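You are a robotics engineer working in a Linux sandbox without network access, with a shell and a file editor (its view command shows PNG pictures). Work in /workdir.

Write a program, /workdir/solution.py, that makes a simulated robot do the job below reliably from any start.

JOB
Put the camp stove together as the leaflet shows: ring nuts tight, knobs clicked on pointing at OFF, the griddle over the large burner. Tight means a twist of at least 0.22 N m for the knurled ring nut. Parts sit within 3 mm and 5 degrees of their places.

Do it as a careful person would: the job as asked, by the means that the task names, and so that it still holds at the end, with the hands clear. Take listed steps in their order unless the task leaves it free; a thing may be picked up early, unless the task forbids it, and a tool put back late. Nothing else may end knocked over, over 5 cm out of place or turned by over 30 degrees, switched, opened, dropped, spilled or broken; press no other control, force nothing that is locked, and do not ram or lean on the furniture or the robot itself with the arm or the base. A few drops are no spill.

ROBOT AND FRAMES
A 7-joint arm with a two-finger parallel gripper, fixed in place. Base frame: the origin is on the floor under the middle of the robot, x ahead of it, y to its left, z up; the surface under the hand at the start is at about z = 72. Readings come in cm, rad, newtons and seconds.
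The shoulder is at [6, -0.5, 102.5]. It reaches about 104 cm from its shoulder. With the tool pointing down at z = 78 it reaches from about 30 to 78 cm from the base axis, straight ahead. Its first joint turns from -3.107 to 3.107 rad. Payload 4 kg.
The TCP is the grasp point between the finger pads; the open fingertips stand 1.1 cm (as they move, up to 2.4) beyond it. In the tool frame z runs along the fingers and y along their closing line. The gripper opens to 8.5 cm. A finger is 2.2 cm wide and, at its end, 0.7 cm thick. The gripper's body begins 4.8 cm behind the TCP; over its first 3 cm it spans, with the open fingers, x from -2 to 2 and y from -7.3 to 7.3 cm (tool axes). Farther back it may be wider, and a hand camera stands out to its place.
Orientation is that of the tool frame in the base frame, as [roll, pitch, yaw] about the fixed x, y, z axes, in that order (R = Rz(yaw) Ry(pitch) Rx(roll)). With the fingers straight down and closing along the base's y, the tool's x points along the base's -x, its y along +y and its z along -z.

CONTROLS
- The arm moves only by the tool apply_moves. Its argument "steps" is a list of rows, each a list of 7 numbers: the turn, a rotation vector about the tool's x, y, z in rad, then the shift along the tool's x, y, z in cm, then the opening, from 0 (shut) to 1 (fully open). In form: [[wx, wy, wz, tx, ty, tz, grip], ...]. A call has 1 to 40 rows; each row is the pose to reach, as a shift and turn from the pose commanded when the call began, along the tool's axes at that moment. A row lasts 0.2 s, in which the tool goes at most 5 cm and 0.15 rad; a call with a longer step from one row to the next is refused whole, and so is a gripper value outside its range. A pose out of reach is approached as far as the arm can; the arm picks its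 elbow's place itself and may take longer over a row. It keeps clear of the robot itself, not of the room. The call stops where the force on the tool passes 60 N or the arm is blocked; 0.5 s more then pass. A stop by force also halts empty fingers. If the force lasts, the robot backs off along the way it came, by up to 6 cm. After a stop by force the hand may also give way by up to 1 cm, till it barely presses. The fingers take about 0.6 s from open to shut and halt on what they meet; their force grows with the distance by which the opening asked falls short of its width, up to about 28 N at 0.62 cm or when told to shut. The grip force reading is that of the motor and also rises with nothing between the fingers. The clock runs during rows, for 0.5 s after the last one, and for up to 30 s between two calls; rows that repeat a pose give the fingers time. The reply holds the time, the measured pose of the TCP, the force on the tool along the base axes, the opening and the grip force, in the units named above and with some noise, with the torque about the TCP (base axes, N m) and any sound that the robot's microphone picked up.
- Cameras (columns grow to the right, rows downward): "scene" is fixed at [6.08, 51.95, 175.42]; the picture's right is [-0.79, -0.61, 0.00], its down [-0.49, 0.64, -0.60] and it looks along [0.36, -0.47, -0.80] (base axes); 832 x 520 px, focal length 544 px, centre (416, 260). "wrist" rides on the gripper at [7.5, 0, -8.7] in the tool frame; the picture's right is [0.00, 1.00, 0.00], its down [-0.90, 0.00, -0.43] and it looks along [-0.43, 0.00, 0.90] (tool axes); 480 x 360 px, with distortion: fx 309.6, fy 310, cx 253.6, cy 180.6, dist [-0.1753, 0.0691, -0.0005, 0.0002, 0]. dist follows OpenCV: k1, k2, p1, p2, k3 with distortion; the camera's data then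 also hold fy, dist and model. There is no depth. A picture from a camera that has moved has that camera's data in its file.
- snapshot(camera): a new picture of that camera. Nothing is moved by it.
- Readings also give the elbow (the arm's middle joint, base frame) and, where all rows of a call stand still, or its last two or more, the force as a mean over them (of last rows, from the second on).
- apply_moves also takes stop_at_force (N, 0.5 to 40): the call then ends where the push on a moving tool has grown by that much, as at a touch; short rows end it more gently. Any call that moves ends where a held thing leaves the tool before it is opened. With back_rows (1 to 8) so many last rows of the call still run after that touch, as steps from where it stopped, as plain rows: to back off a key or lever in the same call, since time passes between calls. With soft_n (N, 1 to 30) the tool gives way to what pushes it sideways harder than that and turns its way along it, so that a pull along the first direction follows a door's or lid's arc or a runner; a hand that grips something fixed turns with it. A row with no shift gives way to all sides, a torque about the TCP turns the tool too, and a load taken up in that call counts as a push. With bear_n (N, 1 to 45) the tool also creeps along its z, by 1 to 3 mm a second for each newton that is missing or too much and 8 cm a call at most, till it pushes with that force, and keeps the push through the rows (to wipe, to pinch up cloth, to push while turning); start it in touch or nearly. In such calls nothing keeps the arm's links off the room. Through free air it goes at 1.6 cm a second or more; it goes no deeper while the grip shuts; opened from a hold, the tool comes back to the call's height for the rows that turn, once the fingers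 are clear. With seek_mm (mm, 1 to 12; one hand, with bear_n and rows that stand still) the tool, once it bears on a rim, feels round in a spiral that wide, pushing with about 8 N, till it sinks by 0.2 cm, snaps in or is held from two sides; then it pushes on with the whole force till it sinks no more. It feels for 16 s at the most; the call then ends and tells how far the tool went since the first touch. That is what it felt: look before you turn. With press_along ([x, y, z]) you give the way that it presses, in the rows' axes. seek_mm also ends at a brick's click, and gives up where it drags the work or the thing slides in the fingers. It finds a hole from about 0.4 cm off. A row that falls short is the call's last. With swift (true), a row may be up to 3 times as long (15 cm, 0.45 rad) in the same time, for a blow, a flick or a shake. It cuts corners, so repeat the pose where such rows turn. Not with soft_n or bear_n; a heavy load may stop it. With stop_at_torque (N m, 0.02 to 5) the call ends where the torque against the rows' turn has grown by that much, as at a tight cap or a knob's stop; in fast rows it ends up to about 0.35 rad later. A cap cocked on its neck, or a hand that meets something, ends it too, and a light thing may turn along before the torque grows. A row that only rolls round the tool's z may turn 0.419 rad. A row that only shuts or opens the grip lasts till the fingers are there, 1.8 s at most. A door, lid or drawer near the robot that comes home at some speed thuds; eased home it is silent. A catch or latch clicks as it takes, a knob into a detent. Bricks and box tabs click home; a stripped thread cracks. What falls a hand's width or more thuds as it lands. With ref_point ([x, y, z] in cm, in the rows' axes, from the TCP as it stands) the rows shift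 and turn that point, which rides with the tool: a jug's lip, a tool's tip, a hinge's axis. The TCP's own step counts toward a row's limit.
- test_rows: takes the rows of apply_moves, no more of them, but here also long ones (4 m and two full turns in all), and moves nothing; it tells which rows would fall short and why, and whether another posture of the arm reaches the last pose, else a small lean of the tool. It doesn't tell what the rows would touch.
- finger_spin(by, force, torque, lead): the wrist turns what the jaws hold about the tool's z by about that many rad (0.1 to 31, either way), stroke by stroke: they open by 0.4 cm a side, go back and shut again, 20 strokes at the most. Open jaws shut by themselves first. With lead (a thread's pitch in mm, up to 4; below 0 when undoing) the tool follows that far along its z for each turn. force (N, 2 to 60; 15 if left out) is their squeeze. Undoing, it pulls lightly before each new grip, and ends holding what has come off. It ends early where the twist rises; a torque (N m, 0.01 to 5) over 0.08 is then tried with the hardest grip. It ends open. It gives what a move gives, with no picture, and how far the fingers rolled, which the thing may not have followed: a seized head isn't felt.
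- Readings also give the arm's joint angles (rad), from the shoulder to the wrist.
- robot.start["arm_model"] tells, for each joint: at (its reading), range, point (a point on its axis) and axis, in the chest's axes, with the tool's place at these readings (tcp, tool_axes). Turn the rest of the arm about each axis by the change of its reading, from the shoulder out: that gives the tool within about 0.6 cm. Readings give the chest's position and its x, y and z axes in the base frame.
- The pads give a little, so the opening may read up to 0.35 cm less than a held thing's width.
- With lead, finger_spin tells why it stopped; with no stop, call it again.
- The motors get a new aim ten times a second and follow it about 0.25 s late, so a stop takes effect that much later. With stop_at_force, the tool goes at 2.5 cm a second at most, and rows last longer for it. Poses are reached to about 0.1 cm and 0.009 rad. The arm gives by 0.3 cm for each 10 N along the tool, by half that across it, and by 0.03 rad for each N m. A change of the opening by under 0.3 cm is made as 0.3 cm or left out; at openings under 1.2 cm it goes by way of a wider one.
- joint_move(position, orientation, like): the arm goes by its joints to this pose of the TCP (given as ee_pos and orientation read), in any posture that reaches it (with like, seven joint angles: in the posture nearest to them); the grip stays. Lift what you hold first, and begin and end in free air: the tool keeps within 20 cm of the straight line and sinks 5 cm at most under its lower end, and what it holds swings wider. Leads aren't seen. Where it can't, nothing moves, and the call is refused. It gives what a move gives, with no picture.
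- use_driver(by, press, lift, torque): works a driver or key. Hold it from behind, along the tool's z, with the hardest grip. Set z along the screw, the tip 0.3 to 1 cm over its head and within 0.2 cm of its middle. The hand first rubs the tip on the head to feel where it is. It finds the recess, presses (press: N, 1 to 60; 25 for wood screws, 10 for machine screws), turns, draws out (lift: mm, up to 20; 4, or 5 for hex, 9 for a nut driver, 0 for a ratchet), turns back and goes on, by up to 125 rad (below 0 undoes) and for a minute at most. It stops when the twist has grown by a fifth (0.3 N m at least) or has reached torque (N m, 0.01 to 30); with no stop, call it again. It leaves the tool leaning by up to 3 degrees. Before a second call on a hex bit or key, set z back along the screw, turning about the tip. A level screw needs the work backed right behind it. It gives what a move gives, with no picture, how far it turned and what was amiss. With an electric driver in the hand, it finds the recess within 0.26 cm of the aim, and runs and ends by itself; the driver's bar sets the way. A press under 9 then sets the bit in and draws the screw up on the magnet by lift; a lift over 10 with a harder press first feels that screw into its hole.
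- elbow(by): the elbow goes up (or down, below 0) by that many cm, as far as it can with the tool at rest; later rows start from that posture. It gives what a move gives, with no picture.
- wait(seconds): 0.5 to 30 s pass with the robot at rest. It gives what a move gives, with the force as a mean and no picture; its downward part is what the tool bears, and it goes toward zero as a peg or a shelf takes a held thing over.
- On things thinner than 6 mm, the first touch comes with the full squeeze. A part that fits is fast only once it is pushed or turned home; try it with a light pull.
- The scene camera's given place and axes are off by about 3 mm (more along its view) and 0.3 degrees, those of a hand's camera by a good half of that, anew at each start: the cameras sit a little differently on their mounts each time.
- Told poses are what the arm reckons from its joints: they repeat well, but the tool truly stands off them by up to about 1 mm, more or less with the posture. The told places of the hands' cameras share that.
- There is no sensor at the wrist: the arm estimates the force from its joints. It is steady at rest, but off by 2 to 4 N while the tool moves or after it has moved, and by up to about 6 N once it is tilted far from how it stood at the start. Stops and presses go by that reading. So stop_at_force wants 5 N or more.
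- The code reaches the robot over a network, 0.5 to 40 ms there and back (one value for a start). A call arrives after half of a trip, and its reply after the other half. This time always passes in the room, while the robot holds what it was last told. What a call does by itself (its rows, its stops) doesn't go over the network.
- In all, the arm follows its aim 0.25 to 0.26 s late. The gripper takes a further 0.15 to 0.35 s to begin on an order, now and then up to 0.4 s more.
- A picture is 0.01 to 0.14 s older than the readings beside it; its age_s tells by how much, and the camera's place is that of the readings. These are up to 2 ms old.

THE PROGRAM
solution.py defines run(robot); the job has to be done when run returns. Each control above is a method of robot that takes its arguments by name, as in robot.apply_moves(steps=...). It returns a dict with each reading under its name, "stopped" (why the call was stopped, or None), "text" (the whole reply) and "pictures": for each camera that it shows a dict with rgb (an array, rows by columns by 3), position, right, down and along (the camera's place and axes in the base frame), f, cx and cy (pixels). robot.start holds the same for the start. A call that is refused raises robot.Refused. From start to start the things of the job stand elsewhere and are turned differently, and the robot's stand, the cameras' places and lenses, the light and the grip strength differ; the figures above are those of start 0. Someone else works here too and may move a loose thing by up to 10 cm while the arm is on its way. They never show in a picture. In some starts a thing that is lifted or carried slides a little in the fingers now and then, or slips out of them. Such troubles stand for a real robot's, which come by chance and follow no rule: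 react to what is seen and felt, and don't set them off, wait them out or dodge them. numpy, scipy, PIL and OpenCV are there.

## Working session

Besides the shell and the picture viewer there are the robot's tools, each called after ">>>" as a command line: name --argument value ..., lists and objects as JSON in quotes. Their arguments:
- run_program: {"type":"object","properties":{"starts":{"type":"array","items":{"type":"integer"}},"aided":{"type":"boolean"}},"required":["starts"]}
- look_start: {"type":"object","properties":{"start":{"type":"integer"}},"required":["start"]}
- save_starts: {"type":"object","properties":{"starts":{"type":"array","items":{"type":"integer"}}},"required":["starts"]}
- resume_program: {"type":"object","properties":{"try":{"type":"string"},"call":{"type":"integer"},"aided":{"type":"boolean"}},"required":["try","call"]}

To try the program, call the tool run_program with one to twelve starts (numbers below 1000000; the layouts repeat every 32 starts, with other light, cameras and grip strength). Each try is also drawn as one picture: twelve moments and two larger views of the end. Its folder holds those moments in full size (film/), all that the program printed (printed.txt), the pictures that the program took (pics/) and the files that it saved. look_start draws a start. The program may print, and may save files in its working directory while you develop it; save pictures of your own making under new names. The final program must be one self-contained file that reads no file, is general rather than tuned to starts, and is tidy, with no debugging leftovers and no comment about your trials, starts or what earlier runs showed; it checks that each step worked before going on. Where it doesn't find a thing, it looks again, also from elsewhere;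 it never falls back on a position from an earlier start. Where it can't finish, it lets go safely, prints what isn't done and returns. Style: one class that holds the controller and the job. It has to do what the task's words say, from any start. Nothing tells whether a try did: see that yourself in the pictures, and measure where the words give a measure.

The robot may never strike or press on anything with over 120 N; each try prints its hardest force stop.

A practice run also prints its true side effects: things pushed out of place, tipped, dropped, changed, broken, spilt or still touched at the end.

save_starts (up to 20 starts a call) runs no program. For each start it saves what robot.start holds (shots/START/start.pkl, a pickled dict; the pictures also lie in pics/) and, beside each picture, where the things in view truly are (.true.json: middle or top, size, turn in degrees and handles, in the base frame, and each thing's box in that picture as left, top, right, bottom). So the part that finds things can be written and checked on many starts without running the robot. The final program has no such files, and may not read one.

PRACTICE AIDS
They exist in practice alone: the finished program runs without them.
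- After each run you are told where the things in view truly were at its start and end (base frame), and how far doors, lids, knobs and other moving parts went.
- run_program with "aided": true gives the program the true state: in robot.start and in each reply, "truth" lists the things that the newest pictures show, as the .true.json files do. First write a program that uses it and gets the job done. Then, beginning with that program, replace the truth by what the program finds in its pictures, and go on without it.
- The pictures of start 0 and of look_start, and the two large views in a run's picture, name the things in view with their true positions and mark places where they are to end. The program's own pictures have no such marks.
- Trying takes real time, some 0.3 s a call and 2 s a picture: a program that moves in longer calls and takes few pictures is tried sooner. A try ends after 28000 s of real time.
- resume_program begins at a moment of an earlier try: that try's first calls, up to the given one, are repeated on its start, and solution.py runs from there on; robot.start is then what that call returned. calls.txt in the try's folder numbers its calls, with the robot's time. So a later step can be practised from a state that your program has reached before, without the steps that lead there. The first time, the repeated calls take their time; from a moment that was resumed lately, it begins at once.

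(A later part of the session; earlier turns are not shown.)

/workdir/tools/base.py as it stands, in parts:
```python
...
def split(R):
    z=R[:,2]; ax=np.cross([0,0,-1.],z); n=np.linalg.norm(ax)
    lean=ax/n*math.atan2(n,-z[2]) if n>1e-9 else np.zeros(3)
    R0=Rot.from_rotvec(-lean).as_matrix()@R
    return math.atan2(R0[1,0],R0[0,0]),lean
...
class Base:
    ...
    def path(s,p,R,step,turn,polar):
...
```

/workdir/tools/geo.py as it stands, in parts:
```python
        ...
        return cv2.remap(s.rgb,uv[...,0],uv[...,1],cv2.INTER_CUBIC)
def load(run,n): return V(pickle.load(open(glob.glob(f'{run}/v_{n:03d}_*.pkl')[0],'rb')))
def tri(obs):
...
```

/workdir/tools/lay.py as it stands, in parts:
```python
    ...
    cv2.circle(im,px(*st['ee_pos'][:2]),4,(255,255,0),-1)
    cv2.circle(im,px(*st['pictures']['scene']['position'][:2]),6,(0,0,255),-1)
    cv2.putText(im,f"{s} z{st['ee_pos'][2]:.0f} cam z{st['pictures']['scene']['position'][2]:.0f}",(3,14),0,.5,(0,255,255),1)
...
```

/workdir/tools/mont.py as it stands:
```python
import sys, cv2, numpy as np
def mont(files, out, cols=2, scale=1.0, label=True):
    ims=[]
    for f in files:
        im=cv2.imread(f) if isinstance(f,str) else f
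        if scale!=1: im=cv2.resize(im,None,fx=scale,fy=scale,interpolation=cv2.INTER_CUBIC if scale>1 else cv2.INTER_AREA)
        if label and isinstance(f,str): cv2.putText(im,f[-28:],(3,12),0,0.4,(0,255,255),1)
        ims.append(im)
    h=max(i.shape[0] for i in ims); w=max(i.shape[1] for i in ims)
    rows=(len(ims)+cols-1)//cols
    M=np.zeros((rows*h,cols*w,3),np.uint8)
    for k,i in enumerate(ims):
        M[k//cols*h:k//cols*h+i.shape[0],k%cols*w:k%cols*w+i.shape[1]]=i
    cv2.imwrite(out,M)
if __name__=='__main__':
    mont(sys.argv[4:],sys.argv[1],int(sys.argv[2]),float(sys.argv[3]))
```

View /workdir/tmp/a.png

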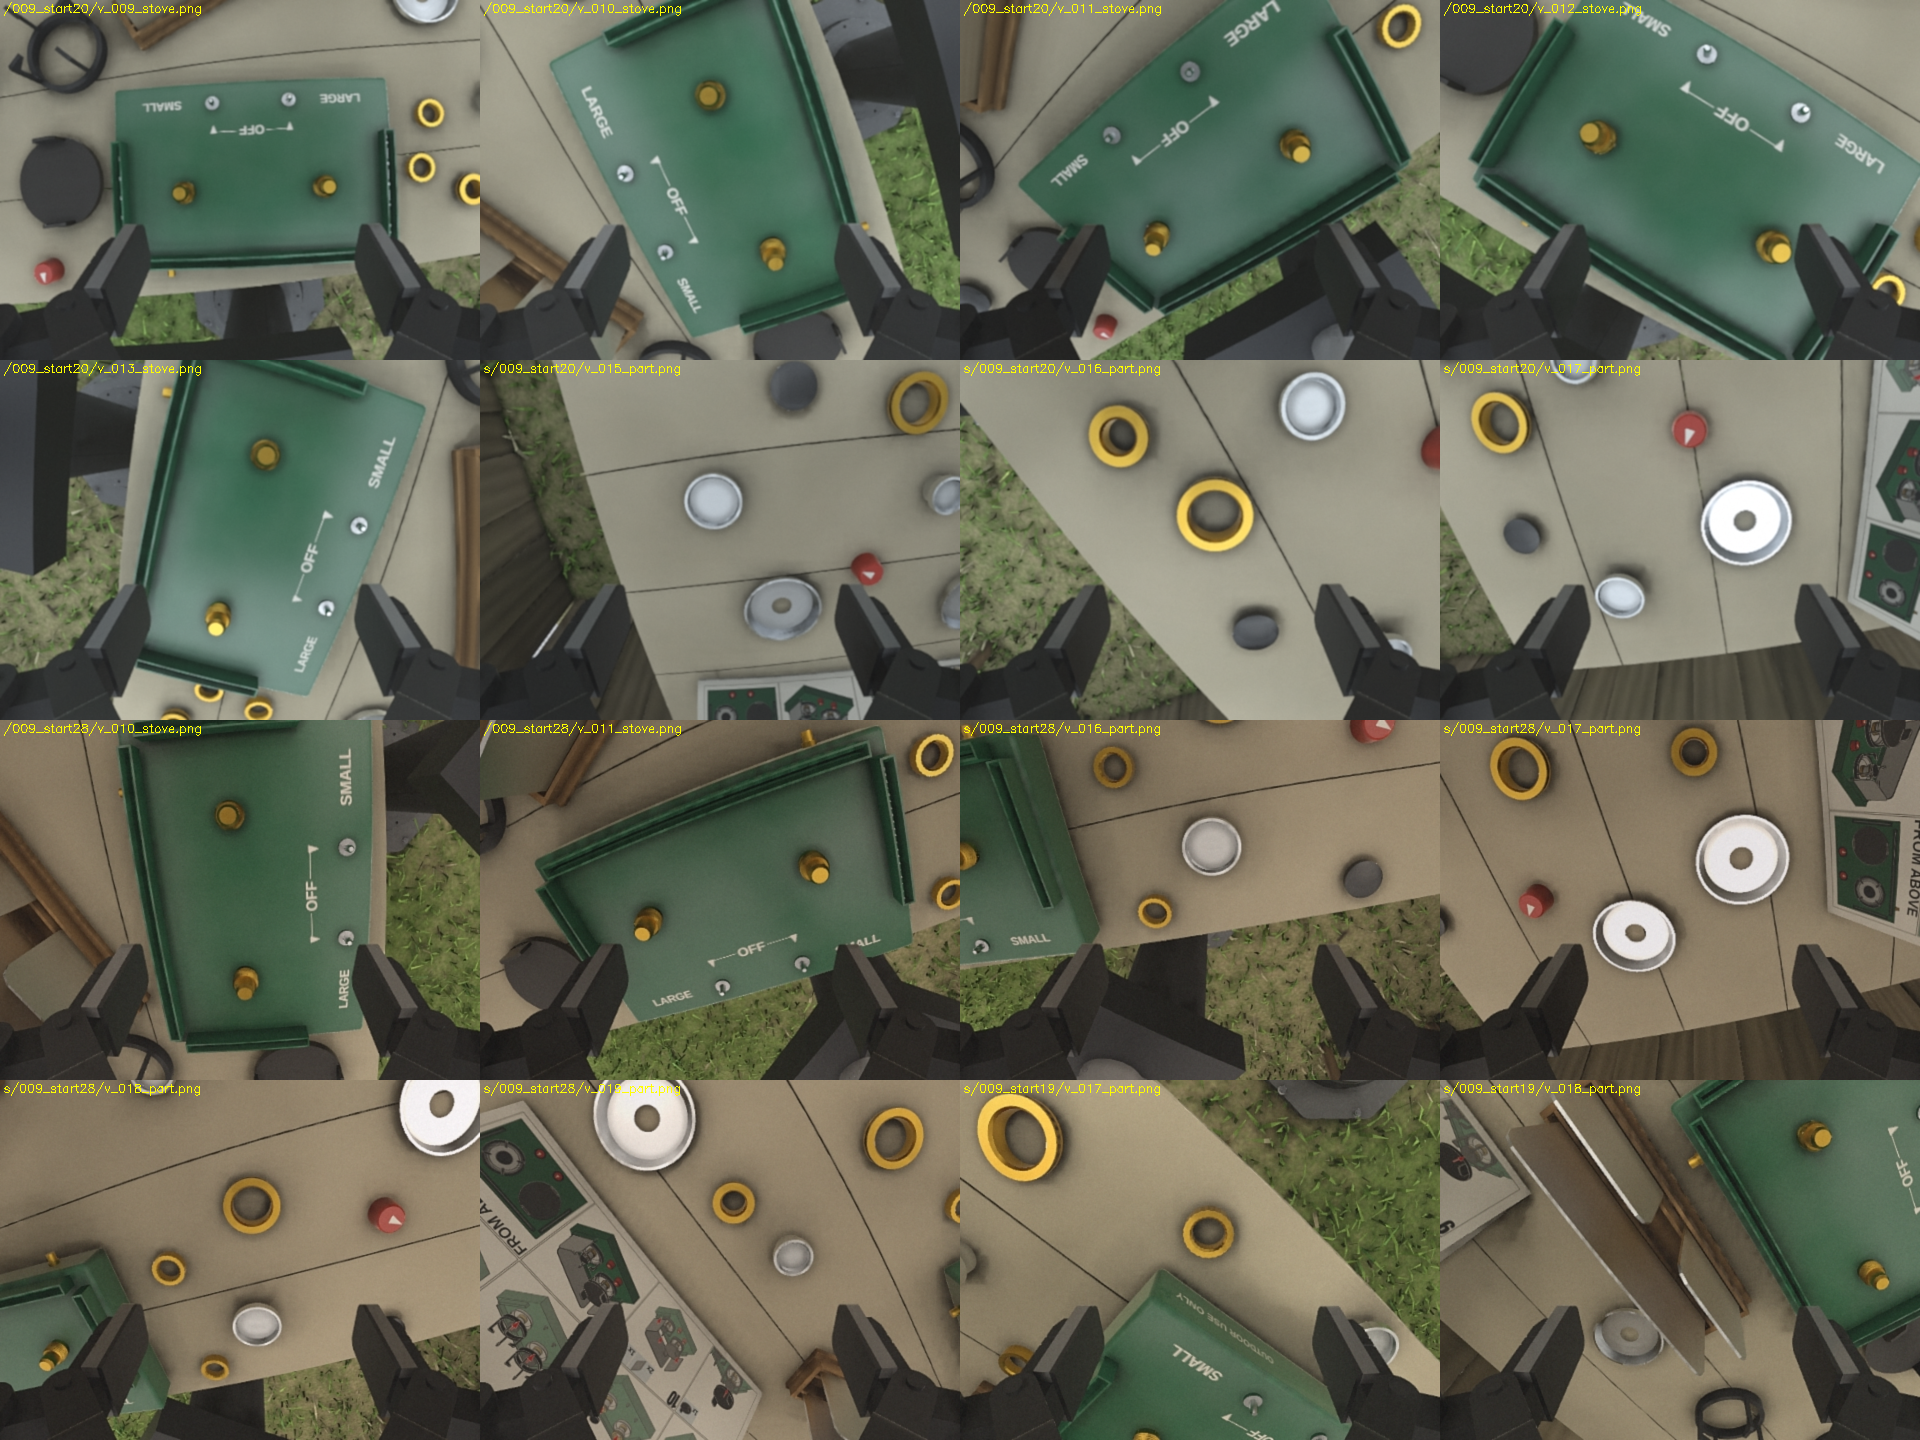

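```bash
mkdir -p /workdir/src && cd /workdir && cat > src/10_geometry.py <<'E'
"""Assembles the camp stove in the order of its leaflet.

Lengths are in cm and angles in rad. Poses are 4 x 4 matrices; a part's origin is the middle of its
underside. The stove's origin is the middle of its deck, x toward the small burner, y to the back.
"""
import math
from types import SimpleNamespace

import cv2
import numpy as np
from scipy import ndimage
from scipy.spatial.transform import Rotation

PI = math.pi
UP = np.array([0.0, 0.0, 1.0])
TABLE_Z = 72.0


# ------------------------------------------------------------------ poses

def shift(x=0.0, y=0.0, z=0.0):
    pose = np.eye(4)
    pose[:3, 3] = x, y, z
    return pose


def turn(x=0.0, y=0.0, z=0.0):
    pose = np.eye(4)
    pose[:3, :3] = cv2.Rodrigues(np.array([x, y, z], float))[0]
    return pose


def nudge(step):
    return shift(*step[:3]) @ turn(*step[3:])


def standing(x, y, z, yaw=0.0):
    return shift(x, y, z) @ turn(z=yaw)


def inverse(pose):
    return np.linalg.inv(pose)


def carry(pose, points):
    return points @ pose[:3, :3].T + pose[:3, 3]


def wrap(angle, period=2 * PI):
    return (angle + period / 2) % period - period / 2


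def yaw_of(pose):
    return math.atan2(pose[1, 0] - pose[0, 1], pose[0, 0] + pose[1, 1])


def tilt_of(pose):
    return math.acos(min(1.0, pose[2, 2]))


def rotvec_of(pose):
    return Rotation.from_matrix(pose[:3, :3]).as_rotvec()


def apart(a, b):
    """Distance of two poses as seen from above."""
    return float(np.hypot(*(a[:2, 3] - b[:2, 3])))


def corners(x0, x1, y0, y1, z0, z1):
    return np.array([(x, y, z) for x in (x0, x1) for y in (y0, y1) for z in (z0, z1)], float)


E
cat > src/20_outlines.py <<'E'
# ------------------------------------------------------------------ outlines
# An outline has one row for each edge point: its place, the edge's direction, and a direction
# that must face the camera for the point to be seen.

def circle(radius, z, side='all', at=(0.0, 0.0)):
    """A level circle, seen all round or only on its 'near' or its 'far' side."""
    count = int(np.clip(18 * radius, 16, 64))
    angle = np.arange(count) * 2 * PI / count
    out = np.c_[np.cos(angle), np.sin(angle), np.zeros(count)]
    facing = {'all': 0 * out + UP, 'near': out, 'far': -out}[side]
    return np.c_[out * radius + (*at, z), np.cross(UP, out), facing]


def line(start, end, facing=UP, spacing=0.5):
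    start, end = np.array(start, float), np.array(end, float)
    length = np.linalg.norm(end - start)
    count = max(2, round(length / spacing))
    share = (np.arange(count)[:, None] + 1) / (count + 1)
    return np.c_[start + share * (end - start), np.tile([*(end - start) / length, *facing], (count, 1))]


def polygon(points, spacing=0.5):
    return np.vstack([line(a, b, UP, spacing) for a, b in zip(points, points[1:] + points[:1])])


def rectangle(x0, x1, y0, y1, z, spacing=0.5):
    return polygon([(x0, y0, z), (x1, y0, z), (x1, y1, z), (x0, y1, z)], spacing)


def block_outline(half_x, half_y, bottom, top, spacing):
    """The silhouette of a block: top edges on the far sides, bottom edges on the near ones."""
    edges = []
    for out, reach, half in (((1, 0), half_x, half_y), ((-1, 0), half_x, half_y),
                             ((0, 1), half_y, half_x), ((0, -1), half_y, half_x)):
        out = np.array([*out, 0.0])
        along = np.cross(UP, out) * half
        for z, facing in ((top, -out), (bottom, out)):
            middle = out * reach + UP * z
            edges.append(line(middle - along, middle + along, facing, spacing))
    return np.vstack(edges)


def placed(pose, outline):
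    axes = pose[:3, :3].T
    return np.c_[carry(pose, outline[:, :3]), outline[:, 3:6] @ axes, outline[:, 6:] @ axes]


def repeated(outline, times):
    return np.vstack([placed(turn(z=2 * PI * k / times), outline) for k in range(times)])


def shield_outline(length):
    half, corner = length / 2, 1.2
    edges = [line((corner - half, y, 10), (half - corner, y, 10)) for y in (-0.11, 0.11)]
    for x in (-half, half):
        for side in (-1, 1):
            y = 0.11 * side
            edges.append(line((x, y, 2.5), (x, y, 10 - corner), (0, -side, 0)))
    return np.vstack(edges)


def kind_of(name, colour, radius, height, circles, face, marks=None, symmetry=0):
    """Describes a round part; marks show its yaw, which repeats symmetry times in a turn."""
    rounds = np.vstack([circle(*c) for c in circles])
    marks = None if marks is None else repeated(marks, symmetry)
    return SimpleNamespace(
        name=name, family=name.split()[-1], colour=colour, radius=radius, height=height,
        rim=[c for c in circles if c[1] == circles[0][1]], face=circle(*face)[:, :3], rounds=rounds,
        marks=marks, symmetry=symmetry, outline=rounds if marks is None else np.vstack([rounds, marks]))


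def cup_kind(size, r):
    return kind_of(f'{size} burner cup', 'silver', r, 2.5,
                   [(r, 2.5), (r - 0.25, 2.5), (r - 0.43, 1.7, 'far')], (r - 0.9, 1.7))


def ring_kind(size, r):
    return kind_of(f'{size} flame ring', 'brass', r, 1.5,
                   [(r, 1.5), (r - 0.66, 1.5), (r, 0.6, 'near')], (r - 0.33, 1.5))


def top_kind(size, r):
    return kind_of(f'{size} burner top', 'dark', r, 1.3, [(r, 1.17, 'far'), (r, 0.5, 'near')], (r - 0.6, 1.2))


def shield_kind(size, length):
    return SimpleNamespace(name=f'{size} wind shield', family='shield', radius=length / 2, height=10.0,
                           symmetry=2, outline=shield_outline(length))


BOWL = kind_of('drip bowl', 'silver', 4.4, 1.4, [(4.4, 1.4), (4.13, 1.4), (1.16, 0.28)], (2.4, 0.28))
NUT = kind_of('ring nut', 'brass', 1.7, 1.1, [(1.7, 1.1), (1.27, 1.1), (1.7, 0.0, 'near')], (1.45, 1.1))
CUPS = cup_kind('large', 2.6), cup_kind('small', 1.9)
RINGS = ring_kind('large', 2.6), ring_kind('small', 1.9)
TOPS = top_kind('large', 2.7), top_kind('small', 2.0)
SUPPORT = kind_of('pan support', 'dark', 5.2, 6.6,
                  [(5.2, 1.55, 'far'), (4.47, 1.55, 'near'), (5.2, 0.0, 'near'), (4.47, 0.0, 'far')],
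                  (4.83, 1.0), rectangle(3.1, 5.15, -0.225, 0.225, 6.6, 0.25), 4)
KNOB = kind_of('knob', 'red', 1.6, 2.17, [(1.39, 2.04, 'far'), (1.6, 0.0, 'near')], (1.05, 2.1),
               polygon([(1.2, 0, 2.17), (-0.12, 0.4, 2.17), (-0.12, -0.4, 2.17)], 0.15), 1)
GRIDDLE = kind_of('griddle', 'dark', 5.7, 3.6, [(5.7, 1.0, 'far'), (5.7, 0.0, 'near')], (3.0, 1.0),
                  rectangle(4.98, 5.38, -1.1, 1.1, 3.6, 0.2), 2)
SHORT_SHIELD, LONG_SHIELD = shield_kind('short', 11.0), shield_kind('long', 25.0)
ROUND_KINDS = [BOWL, NUT, *CUPS, *RINGS, *TOPS, SUPPORT, KNOB, GRIDDLE]

DECK_Z = TABLE_Z + 5.0
POSTS = (-7.2, 1.5), (7.2, 1.5)
SPINDLES = (-4.0, -7.7), (4.0, -7.7)
STOVE_BODY = block_outline(14.95, 9.95, -4.9, -0.1, 1.0)
STOVE_POSTS = np.vstack([circle(0.6, 2.9, at=at) for at in POSTS])
STOVE_WASHERS = np.vstack([circle(0.7, 0.3, at=at) for at in SPINDLES])
STOVE_ARROWS = np.vstack([polygon([(x, -5.5, 0), (x + 0.35, -4.54, 0), (x - 0.35, -4.54, 0)], 0.2)
                          for x, _ in SPINDLES])


E
cat > src/30_vision.py <<'E'
# ------------------------------------------------------------------ vision

def make_view(picture, mount):
    """A picture with its camera; mount corrects the told place of the camera."""
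    told = shift(*picture['position'])
    u, _, vt = np.linalg.svd(np.array([picture['right'], picture['down'], picture['along']], float).T)
    told[:3, :3] = u @ vt
    rgb = cv2.GaussianBlur(np.asarray(picture['rgb'], np.float32), (0, 0), 0.7)
    clear = np.zeros(rgb.shape[:2], np.float32)
    clear[3:-3, 3:-3] = 1
    return SimpleNamespace(
        rgb=rgb, tone=np.sqrt(rgb / rgb.mean()), clear=clear, fields={}, told=told, pose=told @ mount,
        focal=np.array([picture['f'], picture.get('fy', picture['f'])]),
        centre=np.array([picture['cx'], picture['cy']]) - 0.5, lens=picture.get('dist', (0.0,) * 5))


def project(view, points):
    local = (points - view.pose[:3, 3]) @ view.pose[:3, :3]
    depth = np.maximum(local[..., 2], 0.3 * np.hypot(local[..., 0], local[..., 1]) + 1e-6)
    x, y = local[..., 0] / depth, local[..., 1] / depth
    k1, k2, p1, p2, k3 = view.lens
    r2 = x * x + y * y
    gain = 1 + r2 * (k1 + r2 * (k2 + r2 * k3))
    return np.stack([x * gain + 2 * p1 * x * y + p2 * (r2 + 2 * x * x),
                     y * gain + 2 * p2 * x * y + p1 * (r2 + 2 * y * y)], -1) * view.focal + view.centre


def sample(image, pixels, method=cv2.INTER_LINEAR):
    """Image values at the given pixels; zero outside the picture."""
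    grid = np.ascontiguousarray(pixels if pixels.ndim == 3 else pixels[None], np.float32)
    return cv2.remap(image, grid, None, method).reshape(pixels.shape[:-1] + image.shape[2:])


def blank_out(view, points, grow=5):
    """Marks the part of a view that a convex body hides."""
    hull = cv2.convexHull(project(view, points).round().astype(np.int32))
    cv2.fillConvexPoly(view.clear, hull, 0)
    cv2.polylines(view.clear, [hull], True, 0, grow)


def level_grid(middle, half, cell, z):
    steps = np.arange(-half, half, cell)
    x, y = np.meshgrid(middle[0] + steps, middle[1] + steps)
    return np.stack([x, y, np.full_like(x, z)], -1)


def edge_field(tone, faint=0.012):
    """Edge directions as doubled angles, of nearly unit length wherever an edge is distinct."""
    dx, dy = (cv2.Sobel(tone, cv2.CV_32F, *order, scale=0.125) for order in ((1, 0), (0, 1)))
    xx, yy, xy = (dx * dx).mean(2), (dy * dy).mean(2), (dx * dy).mean(2)
    return np.dstack([xx - yy, 2 * xy]) / (xx + yy + faint ** 2)[..., None]


def image_edges(view, points, directions):
    """The pixels of edge points and the normals of the edges in the picture."""
    pixels = project(view, points)
    along = project(view, points + 0.02 * directions) - pixels
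    along /= np.linalg.norm(along, axis=-1, keepdims=True) + 1e-9
    return pixels, np.stack([along[..., 1], -along[..., 0]], -1)


def best_pose(views, outline, poses, blur=1.5):
    """The one of the poses whose outline agrees best with the edges in the views."""
    poses = np.asarray(poses)
    axes = poses[:, :3, :3].transpose(0, 2, 1)
    points, directions, facing = (outline[:, k:k + 3] @ axes for k in (0, 3, 6))
    points += poses[:, None, :3, 3]
    score = np.zeros(len(poses))
    for view in views:
        if blur not in view.fields:
            view.fields[blur] = cv2.GaussianBlur(edge_field(view.tone) * view.clear[..., None], (0, 0), blur)
        pixels, normal = image_edges(view, points, directions)
        field = sample(view.fields[blur], pixels)
        nx, ny = normal[..., 0], normal[..., 1]
        seen = ((view.pose[:3, 3] - points) * facing).sum(-1) > 0
        score += ((field[..., 0] * (nx * nx - ny * ny) + field[..., 1] * 2 * nx * ny) * seen).sum(1)
    return poses[score.argmax()]


def poses_around(pose, *spans):
    """A grid of poses; each span is (axis from 0 to 5, half width, step) in the pose's own axes."""
    steps = [np.linspace(-half, half, 2 * round(half / step) + 1) for _, half, step in spans]
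    grid = np.zeros((math.prod(map(len, steps)), 6))
    grid[:, [span[0] for span in spans]] = np.stack(np.meshgrid(*steps), -1).reshape(len(grid), -1)
    moves = np.tile(np.eye(4), (len(grid), 1, 1))
    moves[:, :3, :3] = Rotation.from_rotvec(grid[:, 3:]).as_matrix()
    moves[:, :3, 3] = grid[:, :3]
    return pose @ moves


def match_edges(view, outline, reach):
    """For the visible points of a placed outline: how far off the picture's edge is, in pixels."""
    points = outline[:, :3]
    pixels, normal = image_edges(view, points, outline[:, 3:6])
    facing = ((view.pose[:3, 3] - points) * outline[:, 6:]).sum(1) > 0
    seen = facing & (sample(view.clear, pixels) > 0.99)
    if not seen.any():
        return None
    points, pixels, normal = points[seen], pixels[seen], normal[seen]
    offsets = np.arange(-reach - 0.75, reach + 0.76, 0.25)
    across = pixels[:, None] + offsets[:, None] * normal[:, None]
    along = (normal[:, ::-1] * (1, -1))[:, None]
    profile = sum(sample(view.tone, across + k * along, cv2.INTER_CUBIC) for k in (-1, 0, 1)) / 3
    slope = np.sqrt(((profile[:, 4:] - profile[:, :-4]) ** 2).mean(2))
    left, middle, right, offsets = slope[:, :-2], slope[:, 1:-1], slope[:, 2:], offsets[3:-3]
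    peaks = np.where((middle >= left) & (middle > right), middle * np.exp(-(offsets / reach) ** 2), 0)
    pick = np.arange(len(points)), peaks.argmax(1)
    left, middle, right = left[pick], middle[pick], right[pick]
    gap = offsets[pick[1]] + 0.125 * np.clip((left - right) / np.minimum(left - 2 * middle + right, -1e-9), -1, 1)
    pull = np.stack([((project(view, points + 0.01 * axis) - pixels) * normal).sum(1) / 0.01
                     for axis in np.eye(3)], 1)
    return SimpleNamespace(points=points, gap=gap, pull=pull, facing=facing.sum(),
                           trust=(peaks[pick] > 0) * middle ** 2 / (middle ** 2 + 0.012 ** 2))


def leverage(match, frame):
    """How the matched points move across their edges when they are nudged along a frame's axes."""
    axes = frame[:3, :3]
    return np.c_[match.pull @ axes, np.cross(match.points - frame[:3, 3], match.pull) @ axes]


def fit(views, outline, pose, spread, reach=3.0, mount_spread=(0,) * 6):
    """Fits an outline to the edges in the views.

    spread gives the doubt about the pose along and about its own axes; mount_spread frees the
    camera's mount in the same way. Returns the pose, the share of the visible outline that lies
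    on edges (match), the share of the outline that is visible (seen) and the mount's correction.
    """
    spread = np.array([*spread, *mount_spread], float)
    total, mount = np.zeros(12), np.eye(4)
    views = [SimpleNamespace(**vars(view)) for view in views]
    for width in (reach, reach, (reach + 1.5) / 2, 1.5, 1.5, 1.5, 1.5):
        edges = placed(pose, outline)
        found = [(view, match) for view in views for match in [match_edges(view, edges, width)] if match]
        if not found:
            return SimpleNamespace(pose=pose, match=0.0, seen=0.0, mount=mount)
        rows = np.vstack([np.c_[leverage(match, pose), -leverage(match, view.pose)] for view, match in found])
        rows *= spread
        gap, trust = (np.concatenate([getattr(match, key) for _, match in found]) for key in ('gap', 'trust'))
        step = np.zeros(12)
        for _ in range(3):
            weight = trust / (1 + ((gap - rows @ step) / (0.35 * width)) ** 2)
            step = np.linalg.solve((rows.T * weight) @ rows + np.eye(12), (rows.T * weight) @ gap - total)
        total += step
        pose, remount = pose @ nudge(step[:6] * spread[:6]), nudge(step[6:] * spread[6:])
        mount = mount @ remount
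        for view in views:
            view.pose = view.pose @ remount
    return SimpleNamespace(pose=pose, match=float(np.mean(trust / (1 + (gap / 0.9) ** 4))), mount=mount,
                           seen=len(gap) / sum(match.facing for _, match in found))


def colour_near(view, points):
    pixels = project(view, points)
    clear = sample(view.clear, pixels) > 0.99
    return np.median(sample(view.rgb, pixels)[clear], axis=0) + 1 if clear.any() else np.ones(3)


def colour_of(view, kind, pose):
    """Names the colour of a part's face, as it compares with the table round it."""
    around = carry(pose, circle(kind.radius + 1.3, 0.0)[:, :3])
    red, green, blue = colour_near(view, carry(pose, kind.face)) / colour_near(view, around)
    if green < 0.65 * red:
        return 'red'
    if blue < 0.62 * red:
        return 'brass'
    if green < 0.8:
        return 'dark'
    return 'silver' if blue > red else 'table'


def rim_peaks(view, kind, middle, half, cell, fields):
    """Places on the table where the edges of a view form the rim of this kind of part."""
    height = kind.rim[0][1]
    if height not in fields:
        grid = level_grid(middle, half, cell, TABLE_Z + height)
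        pixels = project(view, grid)
        clear = cv2.erode(sample(view.clear, pixels), np.ones((3, 3)))
        fields[height] = grid, edge_field(sample(view.tone, pixels)) * clear[..., None]
    grid, field = fields[height]
    size = math.ceil(kind.radius / cell) + 2
    y, x = np.mgrid[-size:size + 1, -size:size + 1] * cell
    band = sum(np.exp(-((np.hypot(x, y) - rim[0]) / cell) ** 2) for rim in kind.rim)
    angle = 2 * np.arctan2(y, x)
    score = sum(cv2.filter2D(field[..., k], -1, band * wave(angle) / band.sum())
                for k, wave in enumerate((np.cos, np.sin)))
    peaks = (score == ndimage.maximum_filter(score, size)) & (score > 0.22)
    return grid[peaks][np.argsort(-score[peaks])[:8], :2]


def refine_part(views, kind, pose):
    """Fits a part that stands upright near the pose, and finds its yaw if it has one."""
    found = fit(views, kind.rounds, pose, (1, 1, 0, 0, 0, 0), 2.5)
    if kind.symmetry and found.match > 0.4:
        pose = best_pose(views, kind.marks, poses_around(found.pose, (5, PI / kind.symmetry, 0.03)), 1.0)
        found.pose = fit(views, kind.outline, pose, (1, 1, 0, 0, 0, 0.3), 2.0).pose
    return found


def spot_parts(view):
    """All the round parts that stand upright on the table in a view."""
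    eye, gaze = view.pose[:3, 3], view.pose[:3, 2]
    distance = (eye[2] - TABLE_Z) / max(-gaze[2], 0.5)
    cell = min(0.2, 1.3 * distance / view.focal[0])
    fields, parts = {}, []
    for kind in ROUND_KINDS:
        for x, y in rim_peaks(view, kind, eye + gaze * distance, min(distance, 60.0), cell, fields):
            pose = shift(x, y, TABLE_Z)
            if colour_of(view, kind, pose) == kind.colour:
                found = refine_part([view], kind, pose)
                if found.match > 0.45 and found.seen > 0.5:
                    parts.append(SimpleNamespace(kind=kind, pose=found.pose, match=found.match, seen=found.seen))
    return parts


E
cat > src/25_hand.py <<'E'
# ------------------------------------------------------------------ the hand

FULL_OPENING = 8.5
CAMERA_IN_HAND = np.array([7.5, 0.0, -8.7])
CAMERA_SLANT = math.atan2(0.43, 0.90)


def fingertip(width):
    """How far the fingertips stand beyond the TCP at an opening."""
    return math.sqrt(5.5 ** 2 - ((width - 1.3) / 2) ** 2) - 3.09


def finger_hulls(width):
    """Convex pieces of both fingers, in the tool frame."""
    tip, gap = fingertip(width), width / 2
    pad = np.vstack([corners(-1.1, 1.1, gap, gap + 0.75, tip - 0.1, tip),
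                     corners(-1.1, 1.1, gap, gap + 1.45, tip - 4.0, tip - 3.8)])
    knuckle = np.vstack([corners(-1.4, 1.4, gap + 0.3, gap + 1.7, tip - 4.0, tip - 3.8),
                         corners(-2.0, 2.0, gap + 0.1, gap + 3.0, tip - 6.2, tip - 5.0)])
    link = np.vstack([corners(-2.0, 2.0, gap + 0.1, gap + 3.0, tip - 6.2, tip - 5.0),
                      corners(-2.0, 2.0, 0.6, 6.3 + 0.12 * width, -7.8, -6.5)])
    return [hull * (1, side, 1) for side in (-1, 1) for hull in (pad, knuckle, link)]


E
cat > tools/h.py <<'E'
import sys, glob, pickle, json, time
sys.path.insert(0,'/workdir/tools')
exec(''.join(open(f).read() for f in sorted(glob.glob('/workdir/src/[0-8]*.py'))))
from mont import mont
np.set_printoptions(precision=2,suppress=True,linewidth=170)
def rec(run,n): return pickle.load(open(glob.glob(f'{run}/v_{n:03d}_*.pkl')[0],'rb'))
def loadv(run,n,mount=np.eye(4)):
    r=rec(run,n); v=make_view(r['pic'],mount); v.r=r; v.raw=r['pic']['rgb']
    v.tool=shift(*r['p']); v.tool[:3,:3]=r['R']
    if 'dist' in r['pic']:
        for h in finger_hulls(r['width']): blank_out(v,carry(v.tool,h))
    return v
def truth(s): return json.load(open(f'/workdir/shots/{s%32}/pics/000_scene.true.json'))['things']
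def show(v,items=(),scale=2,mask=False,texts=()):
    im=cv2.resize(v.raw[...,::-1],None,fx=scale,fy=scale,interpolation=cv2.INTER_CUBIC)
    if mask:
        m=cv2.resize(v.clear,None,fx=scale,fy=scale)<.5; im[m,0]=200
    for o in items:
        vis=((v.pose[:3,3]-o[:,:3])*o[:,6:]).sum(1)>0
        for u in (project(v,o[vis,:3])+.5)*scale-.5:
            if np.all(np.abs(u)<1e4): cv2.circle(im,(int(u[0]*16),int(u[1]*16)),12,(255,0,255),-1,cv2.LINE_AA,4)
    for p,t in texts:
        u=project(v,p)*scale; cv2.putText(im,t,(int(u[0]),int(u[1])),0,.45,(0,255,255),1)
    return im
E
cat > tools/t1.py <<'E'
exec(open('tools/h.py').read())
ims=[show(loadv('runs/008_start3',n),scale=1,mask=True) for n in (1,2,16,17,22,35,44)]+[show(loadv('runs/009_start20',4),scale=1,mask=True)]
mont(ims,'tmp/a.png',4)
E
python3 tools/t1.py
```

```text
(no output)
```

View /workdir/tmp/a.png

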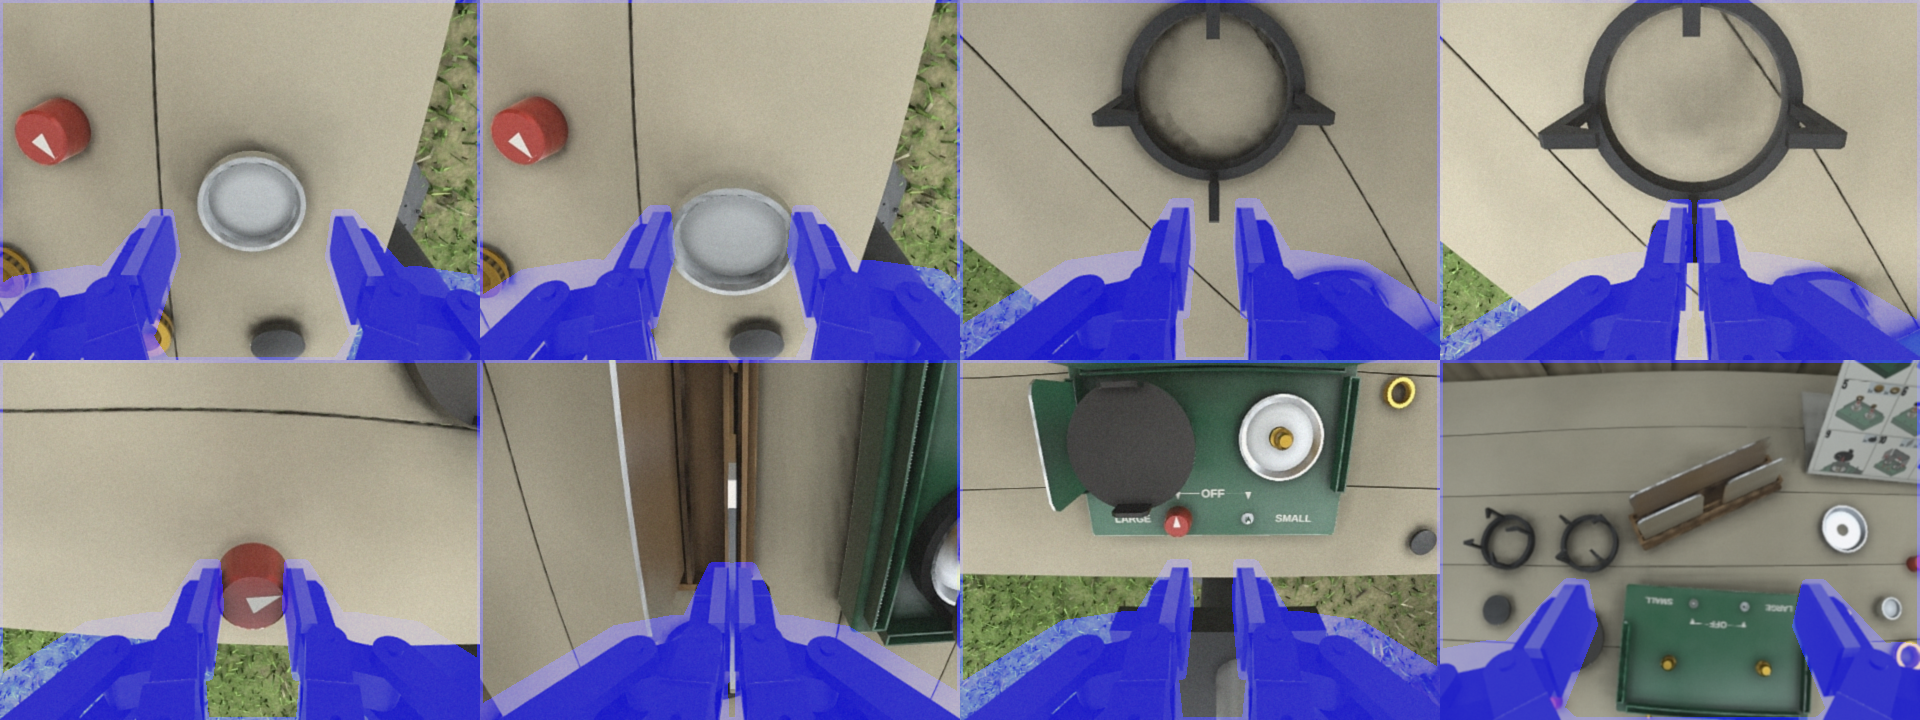

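```bash
cd /workdir && cat > tools/t2.py <<'E'
exec(open('tools/h.py').read())
import collections
NAME={'knurled ring nut':'ring nut','pitta griddle':'griddle','control knob':'knob'}
res=collections.defaultdict(list); t0=time.time(); nv=0; ims=[]
for s in map(int,sys.argv[1:]):
    run=f'runs/009_start{s}'
    T=[(NAME.get(t['name'],t['name']),np.array(t['centre'][:2]),t['yaw']) for t in truth(s) if 'shield' not in t['name']]
    for n in [*range(1,8),*range(14,22)]:
        v=loadv(run,n); parts=spot_parts(v); nv+=1
        parts.sort(key=lambda p:-p.match*p.seen**.5); keep=[]
        for p in parts:
            if all(apart(p.pose,k.pose)>.6*(p.kind.radius+k.kind.radius) for k in keep): keep.append(p)
        tag='S' if n<8 else 'C'
        for name,c,yaw in T[1:]:
            K=[k for k in ROUND_KINDS if k.name==name][0]
            cl=sample(v.clear,project(v,carry(shift(*c,72),K.rounds[:,:3]))).mean()
            hit=[k for k in keep if np.hypot(*(k.pose[:2,3]-c))<1.5]
            if hit:
                k=hit[0]; k.used=True
                if k.kind.name==name: res[tag,name].append((np.hypot(*(k.pose[:2,3]-c)),k.match))
                else: print(s,n,'WRONG',name,'as',k.kind.name,round(k.match,2),round(k.seen,2),[(q.kind.name,round(q.match,2)) for q in parts if apart(q.pose,k.pose)<1])
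            elif cl>.9: print(s,n,'MISS',name,c,colour_of(v,K,shift(*c,72)),round(refine_part([v],K,shift(*c,72)).match,2))
        for k in keep:
            if not hasattr(k,'used'):
                if k.kind.name in('knob','ring nut'): res[tag,'extra '+k.kind.name].append((0,k.match))
                else: print(s,n,'EXTRA',k.kind.name,k.pose[:2,3],round(k.match,2),round(k.seen,2))
for k in sorted(res):
    a=np.array(res[k]); print(k,len(a),'err',np.percentile(a[:,0],[50,100]),'match',np.percentile(a[:,1],[0,10,50]))
print((time.time()-t0)/nv)
E
python3 tools/t2.py 0 1 4 5 9 10 13 16 19 20 28 30 > tmp/o.txt; grep -c EXTRA tmp/o.txt; grep -v EXTRA tmp/o.txt | cut -c1-170 | tail -90; grep EXTRA tmp/o.txt | head -20
```

```text
346
9 1 MISS pan support [29.9 76.2] dark 0.9
9 2 WRONG pan support as griddle 0.59 1.0 [('griddle', 0.59)]
9 2 MISS pan support [29.9 76.2] dark 0.9
9 4 WRONG ring nut as small burner top 0.52 0.72 [('small burner top', 0.52)]
9 15 WRONG large burner cup as small burner cup 0.64 0.53 [('small burner cup', 0.64)]
9 20 WRONG pan support as griddle 0.61 0.91 [('griddle', 0.61)]
10 1 WRONG pan support as griddle 0.6 1.0 [('griddle', 0.6)]
10 1 WRONG pan support as griddle 0.61 1.0 [('griddle', 0.61)]
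10 3 MISS pan support [28.3 61.3] dark 0.83
10 15 WRONG large flame ring as small flame ring 0.58 0.72 [('small flame ring', 0.58), ('small burner top', 0.65), ('ring nut', 0.52)]
10 16 WRONG large burner cup as small burner cup 0.58 0.74 [('small burner cup', 0.58), ('large burner cup', 0.58)]
13 1 WRONG large flame ring as small flame ring 0.67 0.51 [('small flame ring', 0.67)]
13 3 WRONG large flame ring as small burner top 0.66 0.83 [('small burner top', 0.66)]
13 3 MISS small flame ring [ 49.5 -35. ] table 0.85
13 4 MISS small flame ring [ 49.5 -35. ] table 0.88
13 4 MISS pan support [71.9 29.5] dark 0.87
13 5 MISS pan support [71.9 29.5] dark 0.87
13 6 WRONG pan support as griddle 0.69 0.81 [('griddle', 0.69)]
13 6 WRONG pan support as drip bowl 0.58 1.0 [('drip bowl', 0.58), ('griddle', 0.57)]
13 15 MISS ring nut [ 40.5 -24. ] table 0.48
13 19 MISS pan support [53.8 25.3] dark 0.68
13 19 WRONG pan support as drip bowl 0.48 1.0 [('drip bowl', 0.48), ('pan support', 0.47)]
13 20 MISS pan support [53.8 25.3] dark 0.43
16 1 WRONG pan support as drip bowl 0.56 1.0 [('drip bowl', 0.56), ('griddle', 0.55)]
16 2 MISS pan support [35.5 64.7] dark 0.77
16 2 WRONG pan support as drip bowl 0.52 1.0 [('drip bowl', 0.52), ('griddle', 0.52), ('pan support', 0.45)]
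16 3 MISS pan support [35.5 64.7] dark 0.81
16 3 MISS small burner cup [58.9 50.3] silver 0.54
16 3 MISS small flame ring [67.4 10.2] table 0.64
16 18 WRONG large flame ring as small flame ring 0.57 0.53 [('small flame ring', 0.57)]
19 2 WRONG pan support as griddle 0.63 1.0 [('griddle', 0.63)]
19 3 MISS drip bowl [88.  13.7] dark 0.57
19 3 MISS pan support [84.7 33.7] dark 0.86
19 3 WRONG pan support as drip bowl 0.63 1.0 [('drip bowl', 0.63), ('griddle', 0.55), ('pan support', 0.5)]
19 4 WRONG pan support as griddle 0.6 1.0 [('griddle', 0.6)]
19 18 WRONG pan support as griddle 0.53 0.95 [('griddle', 0.53)]
20 2 WRONG pan support as drip bowl 0.48 1.0 [('drip bowl', 0.48)]
20 4 MISS pan support [57.3 34.6] dark 0.81
20 7 WRONG large flame ring as small flame ring 0.66 0.53 [('small flame ring', 0.66)]
20 14 MISS small burner cup [ 44.8 -34.9] silver 0.63
28 1 MISS small burner cup [ 32.2 -53.9] silver 0.69
28 2 WRONG pan support as griddle 0.54 1.0 [('griddle', 0.54), ('pan support', 0.52)]
28 3 WRONG large flame ring as small burner top 0.65 0.67 [('small burner top', 0.65)]
28 3 WRONG small flame ring as small burner top 0.68 0.53 [('small burner top', 0.68)]
28 3 WRONG pan support as drip bowl 0.57 1.0 [('drip bowl', 0.57), ('pan support', 0.49)]
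28 4 MISS pan support [ 81.8 -18.7] dark 0.82
28 5 WRONG pan support as griddle 0.62 0.52 [('griddle', 0.62)]
30 1 MISS pan support [36.3 68.2] dark 0.84
30 1 MISS pan support [14.7 76.2] dark 0.86
30 2 WRONG drip bowl as griddle 0.49 1.0 [('griddle', 0.49)]
30 2 WRONG pan support as griddle 0.48 1.0 [('griddle', 0.48)]
30 3 MISS drip bowl [67.3 56.4] silver 0.63
30 3 WRONG large flame ring as small burner top 0.52 1.0 [('small burner top', 0.52)]
30 3 WRONG pan support as griddle 0.46 0.77 [('griddle', 0.46)]
30 3 MISS small burner cup [78.4 26. ] silver 0.7
30 3 MISS small flame ring [76.2  8. ] table 0.76
30 4 WRONG small burner cup as large burner top 0.54 1.0 [('large burner top', 0.54)]
30 5 MISS drip bowl [68.1 15.8] silver 0.68
30 15 MISS large flame ring [56.5  4.8] table 0.85
30 16 MISS small flame ring [76.2  8. ] table 0.77
30 17 WRONG small flame ring as large burner top 0.49 0.54 [('large burner top', 0.49)]
30 18 MISS drip bowl [67.3 56.4] silver 0.68
30 19 MISS pan support [36.3 68.2] dark 0.63
30 21 MISS pan support [36.3 68.2] dark 0.7
30 21 MISS pan support [14.7 76.2] dark 0.61
('C', 'drip bowl') 41 err [0.21 1.04] match [0.52 0.65 0.78]
('C', 'extra knob') 40 err [0. 0.] match [0.61 0.65 0.91]
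('C', 'extra ring nut') 44 err [0. 0.] match [0.46 0.49 0.8 ]
('C', 'griddle') 20 err [0.19 0.74] match [0.46 0.47 0.7 ]
('C', 'large burner cup') 22 err [0.2  0.37] match [0.59 0.71 0.87]
('C', 'large burner top') 17 err [0.15 0.6 ] match [0.54 0.6  0.75]
('C', 'large flame ring') 32 err [0.16 0.34] match [0.69 0.77 0.84]
('C', 'pan support') 18 err [0.19 0.41] match [0.47 0.58 0.75]
('C', 'ring nut') 32 err [0.2  0.53] match [0.71 0.77 0.86]
('C', 'small burner cup') 25 err [0.23 0.51] match [0.47 0.55 0.87]
('C', 'small burner top') 34 err [0.24 0.72] match [0.52 0.59 0.75]
('C', 'small flame ring') 34 err [0.17 0.5 ] match [0.75 0.78 0.83]
('S', 'drip bowl') 59 err [0.28 1.49] match [0.49 0.53 0.68]
('S', 'extra knob') 82 err [0. 0.] match [0.46 0.51 0.88]
('S', 'extra ring nut') 28 err [0. 0.] match [0.72 0.75 0.86]
('S', 'griddle') 29 err [0.24 0.87] match [0.5  0.72 0.88]
('S', 'large burner cup') 23 err [0.27 0.51] match [0.58 0.61 0.68]
('S', 'large burner top') 27 err [0.22 0.55] match [0.78 0.84 0.93]
('S', 'large flame ring') 24 err [0.25 0.41] match [0.82 0.86 0.92]
('S', 'pan support') 20 err [0.91 1.49] match [0.47 0.47 0.53]
('S', 'ring nut') 23 err [0.2  0.49] match [0.76 0.82 0.88]
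('S', 'small burner cup') 28 err [0.24 0.61] match [0.56 0.64 0.76]
('S', 'small burner top') 36 err [0.24 0.82] match [0.58 0.87 0.95]
('S', 'small flame ring') 31 err [0.21 0.63] match [0.7  0.8  0.86]
0.677218488852183
0 1 EXTRA small burner top [ 27.   -45.94] 0.66 1.0
0 1 EXTRA small burner cup [ -7.28 -73.03] 0.53 1.0
0 1 EXTRA drip bowl [ 36.22 -71.41] 0.48 1.0
0 2 EXTRA griddle [ 82.02 -45.38] 0.45 1.0
0 4 EXTRA pan support [67.87 28.19] 0.54 1.0
0 4 EXTRA pan support [53.8  41.13] 0.47 1.0
0 5 EXTRA small burner top [48.85 66.47] 0.55 1.0
0 5 EXTRA large burner top [74.25  2.64] 0.48 1.0
0 6 EXTRA large burner cup [51.4  66.26] 0.5 1.0
0 6 EXTRA small burner cup [28.2  49.95] 0.49 1.0
0 6 EXTRA small burner cup [52.92 40.26] 0.46 1.0
0 7 EXTRA large burner top [27.11 46.69] 0.58 1.0
0 7 EXTRA large burner cup [-18.15  73.86] 0.51 1.0
0 7 EXTRA large burner cup [46.69 66.39] 0.51 1.0
0 7 EXTRA small burner cup [-18.94  46.23] 0.51 1.0
0 7 EXTRA large burner cup [18.88 74.55] 0.49 1.0
0 7 EXTRA drip bowl [-18.39  88.07] 0.49 1.0
0 7 EXTRA pan support [51.99 42.91] 0.49 0.58
0 14 EXTRA small flame ring [ 55.08 -24.08] 0.63 0.6
0 14 EXTRA drip bowl [ 64.61 -27.97] 0.47 0.61
```

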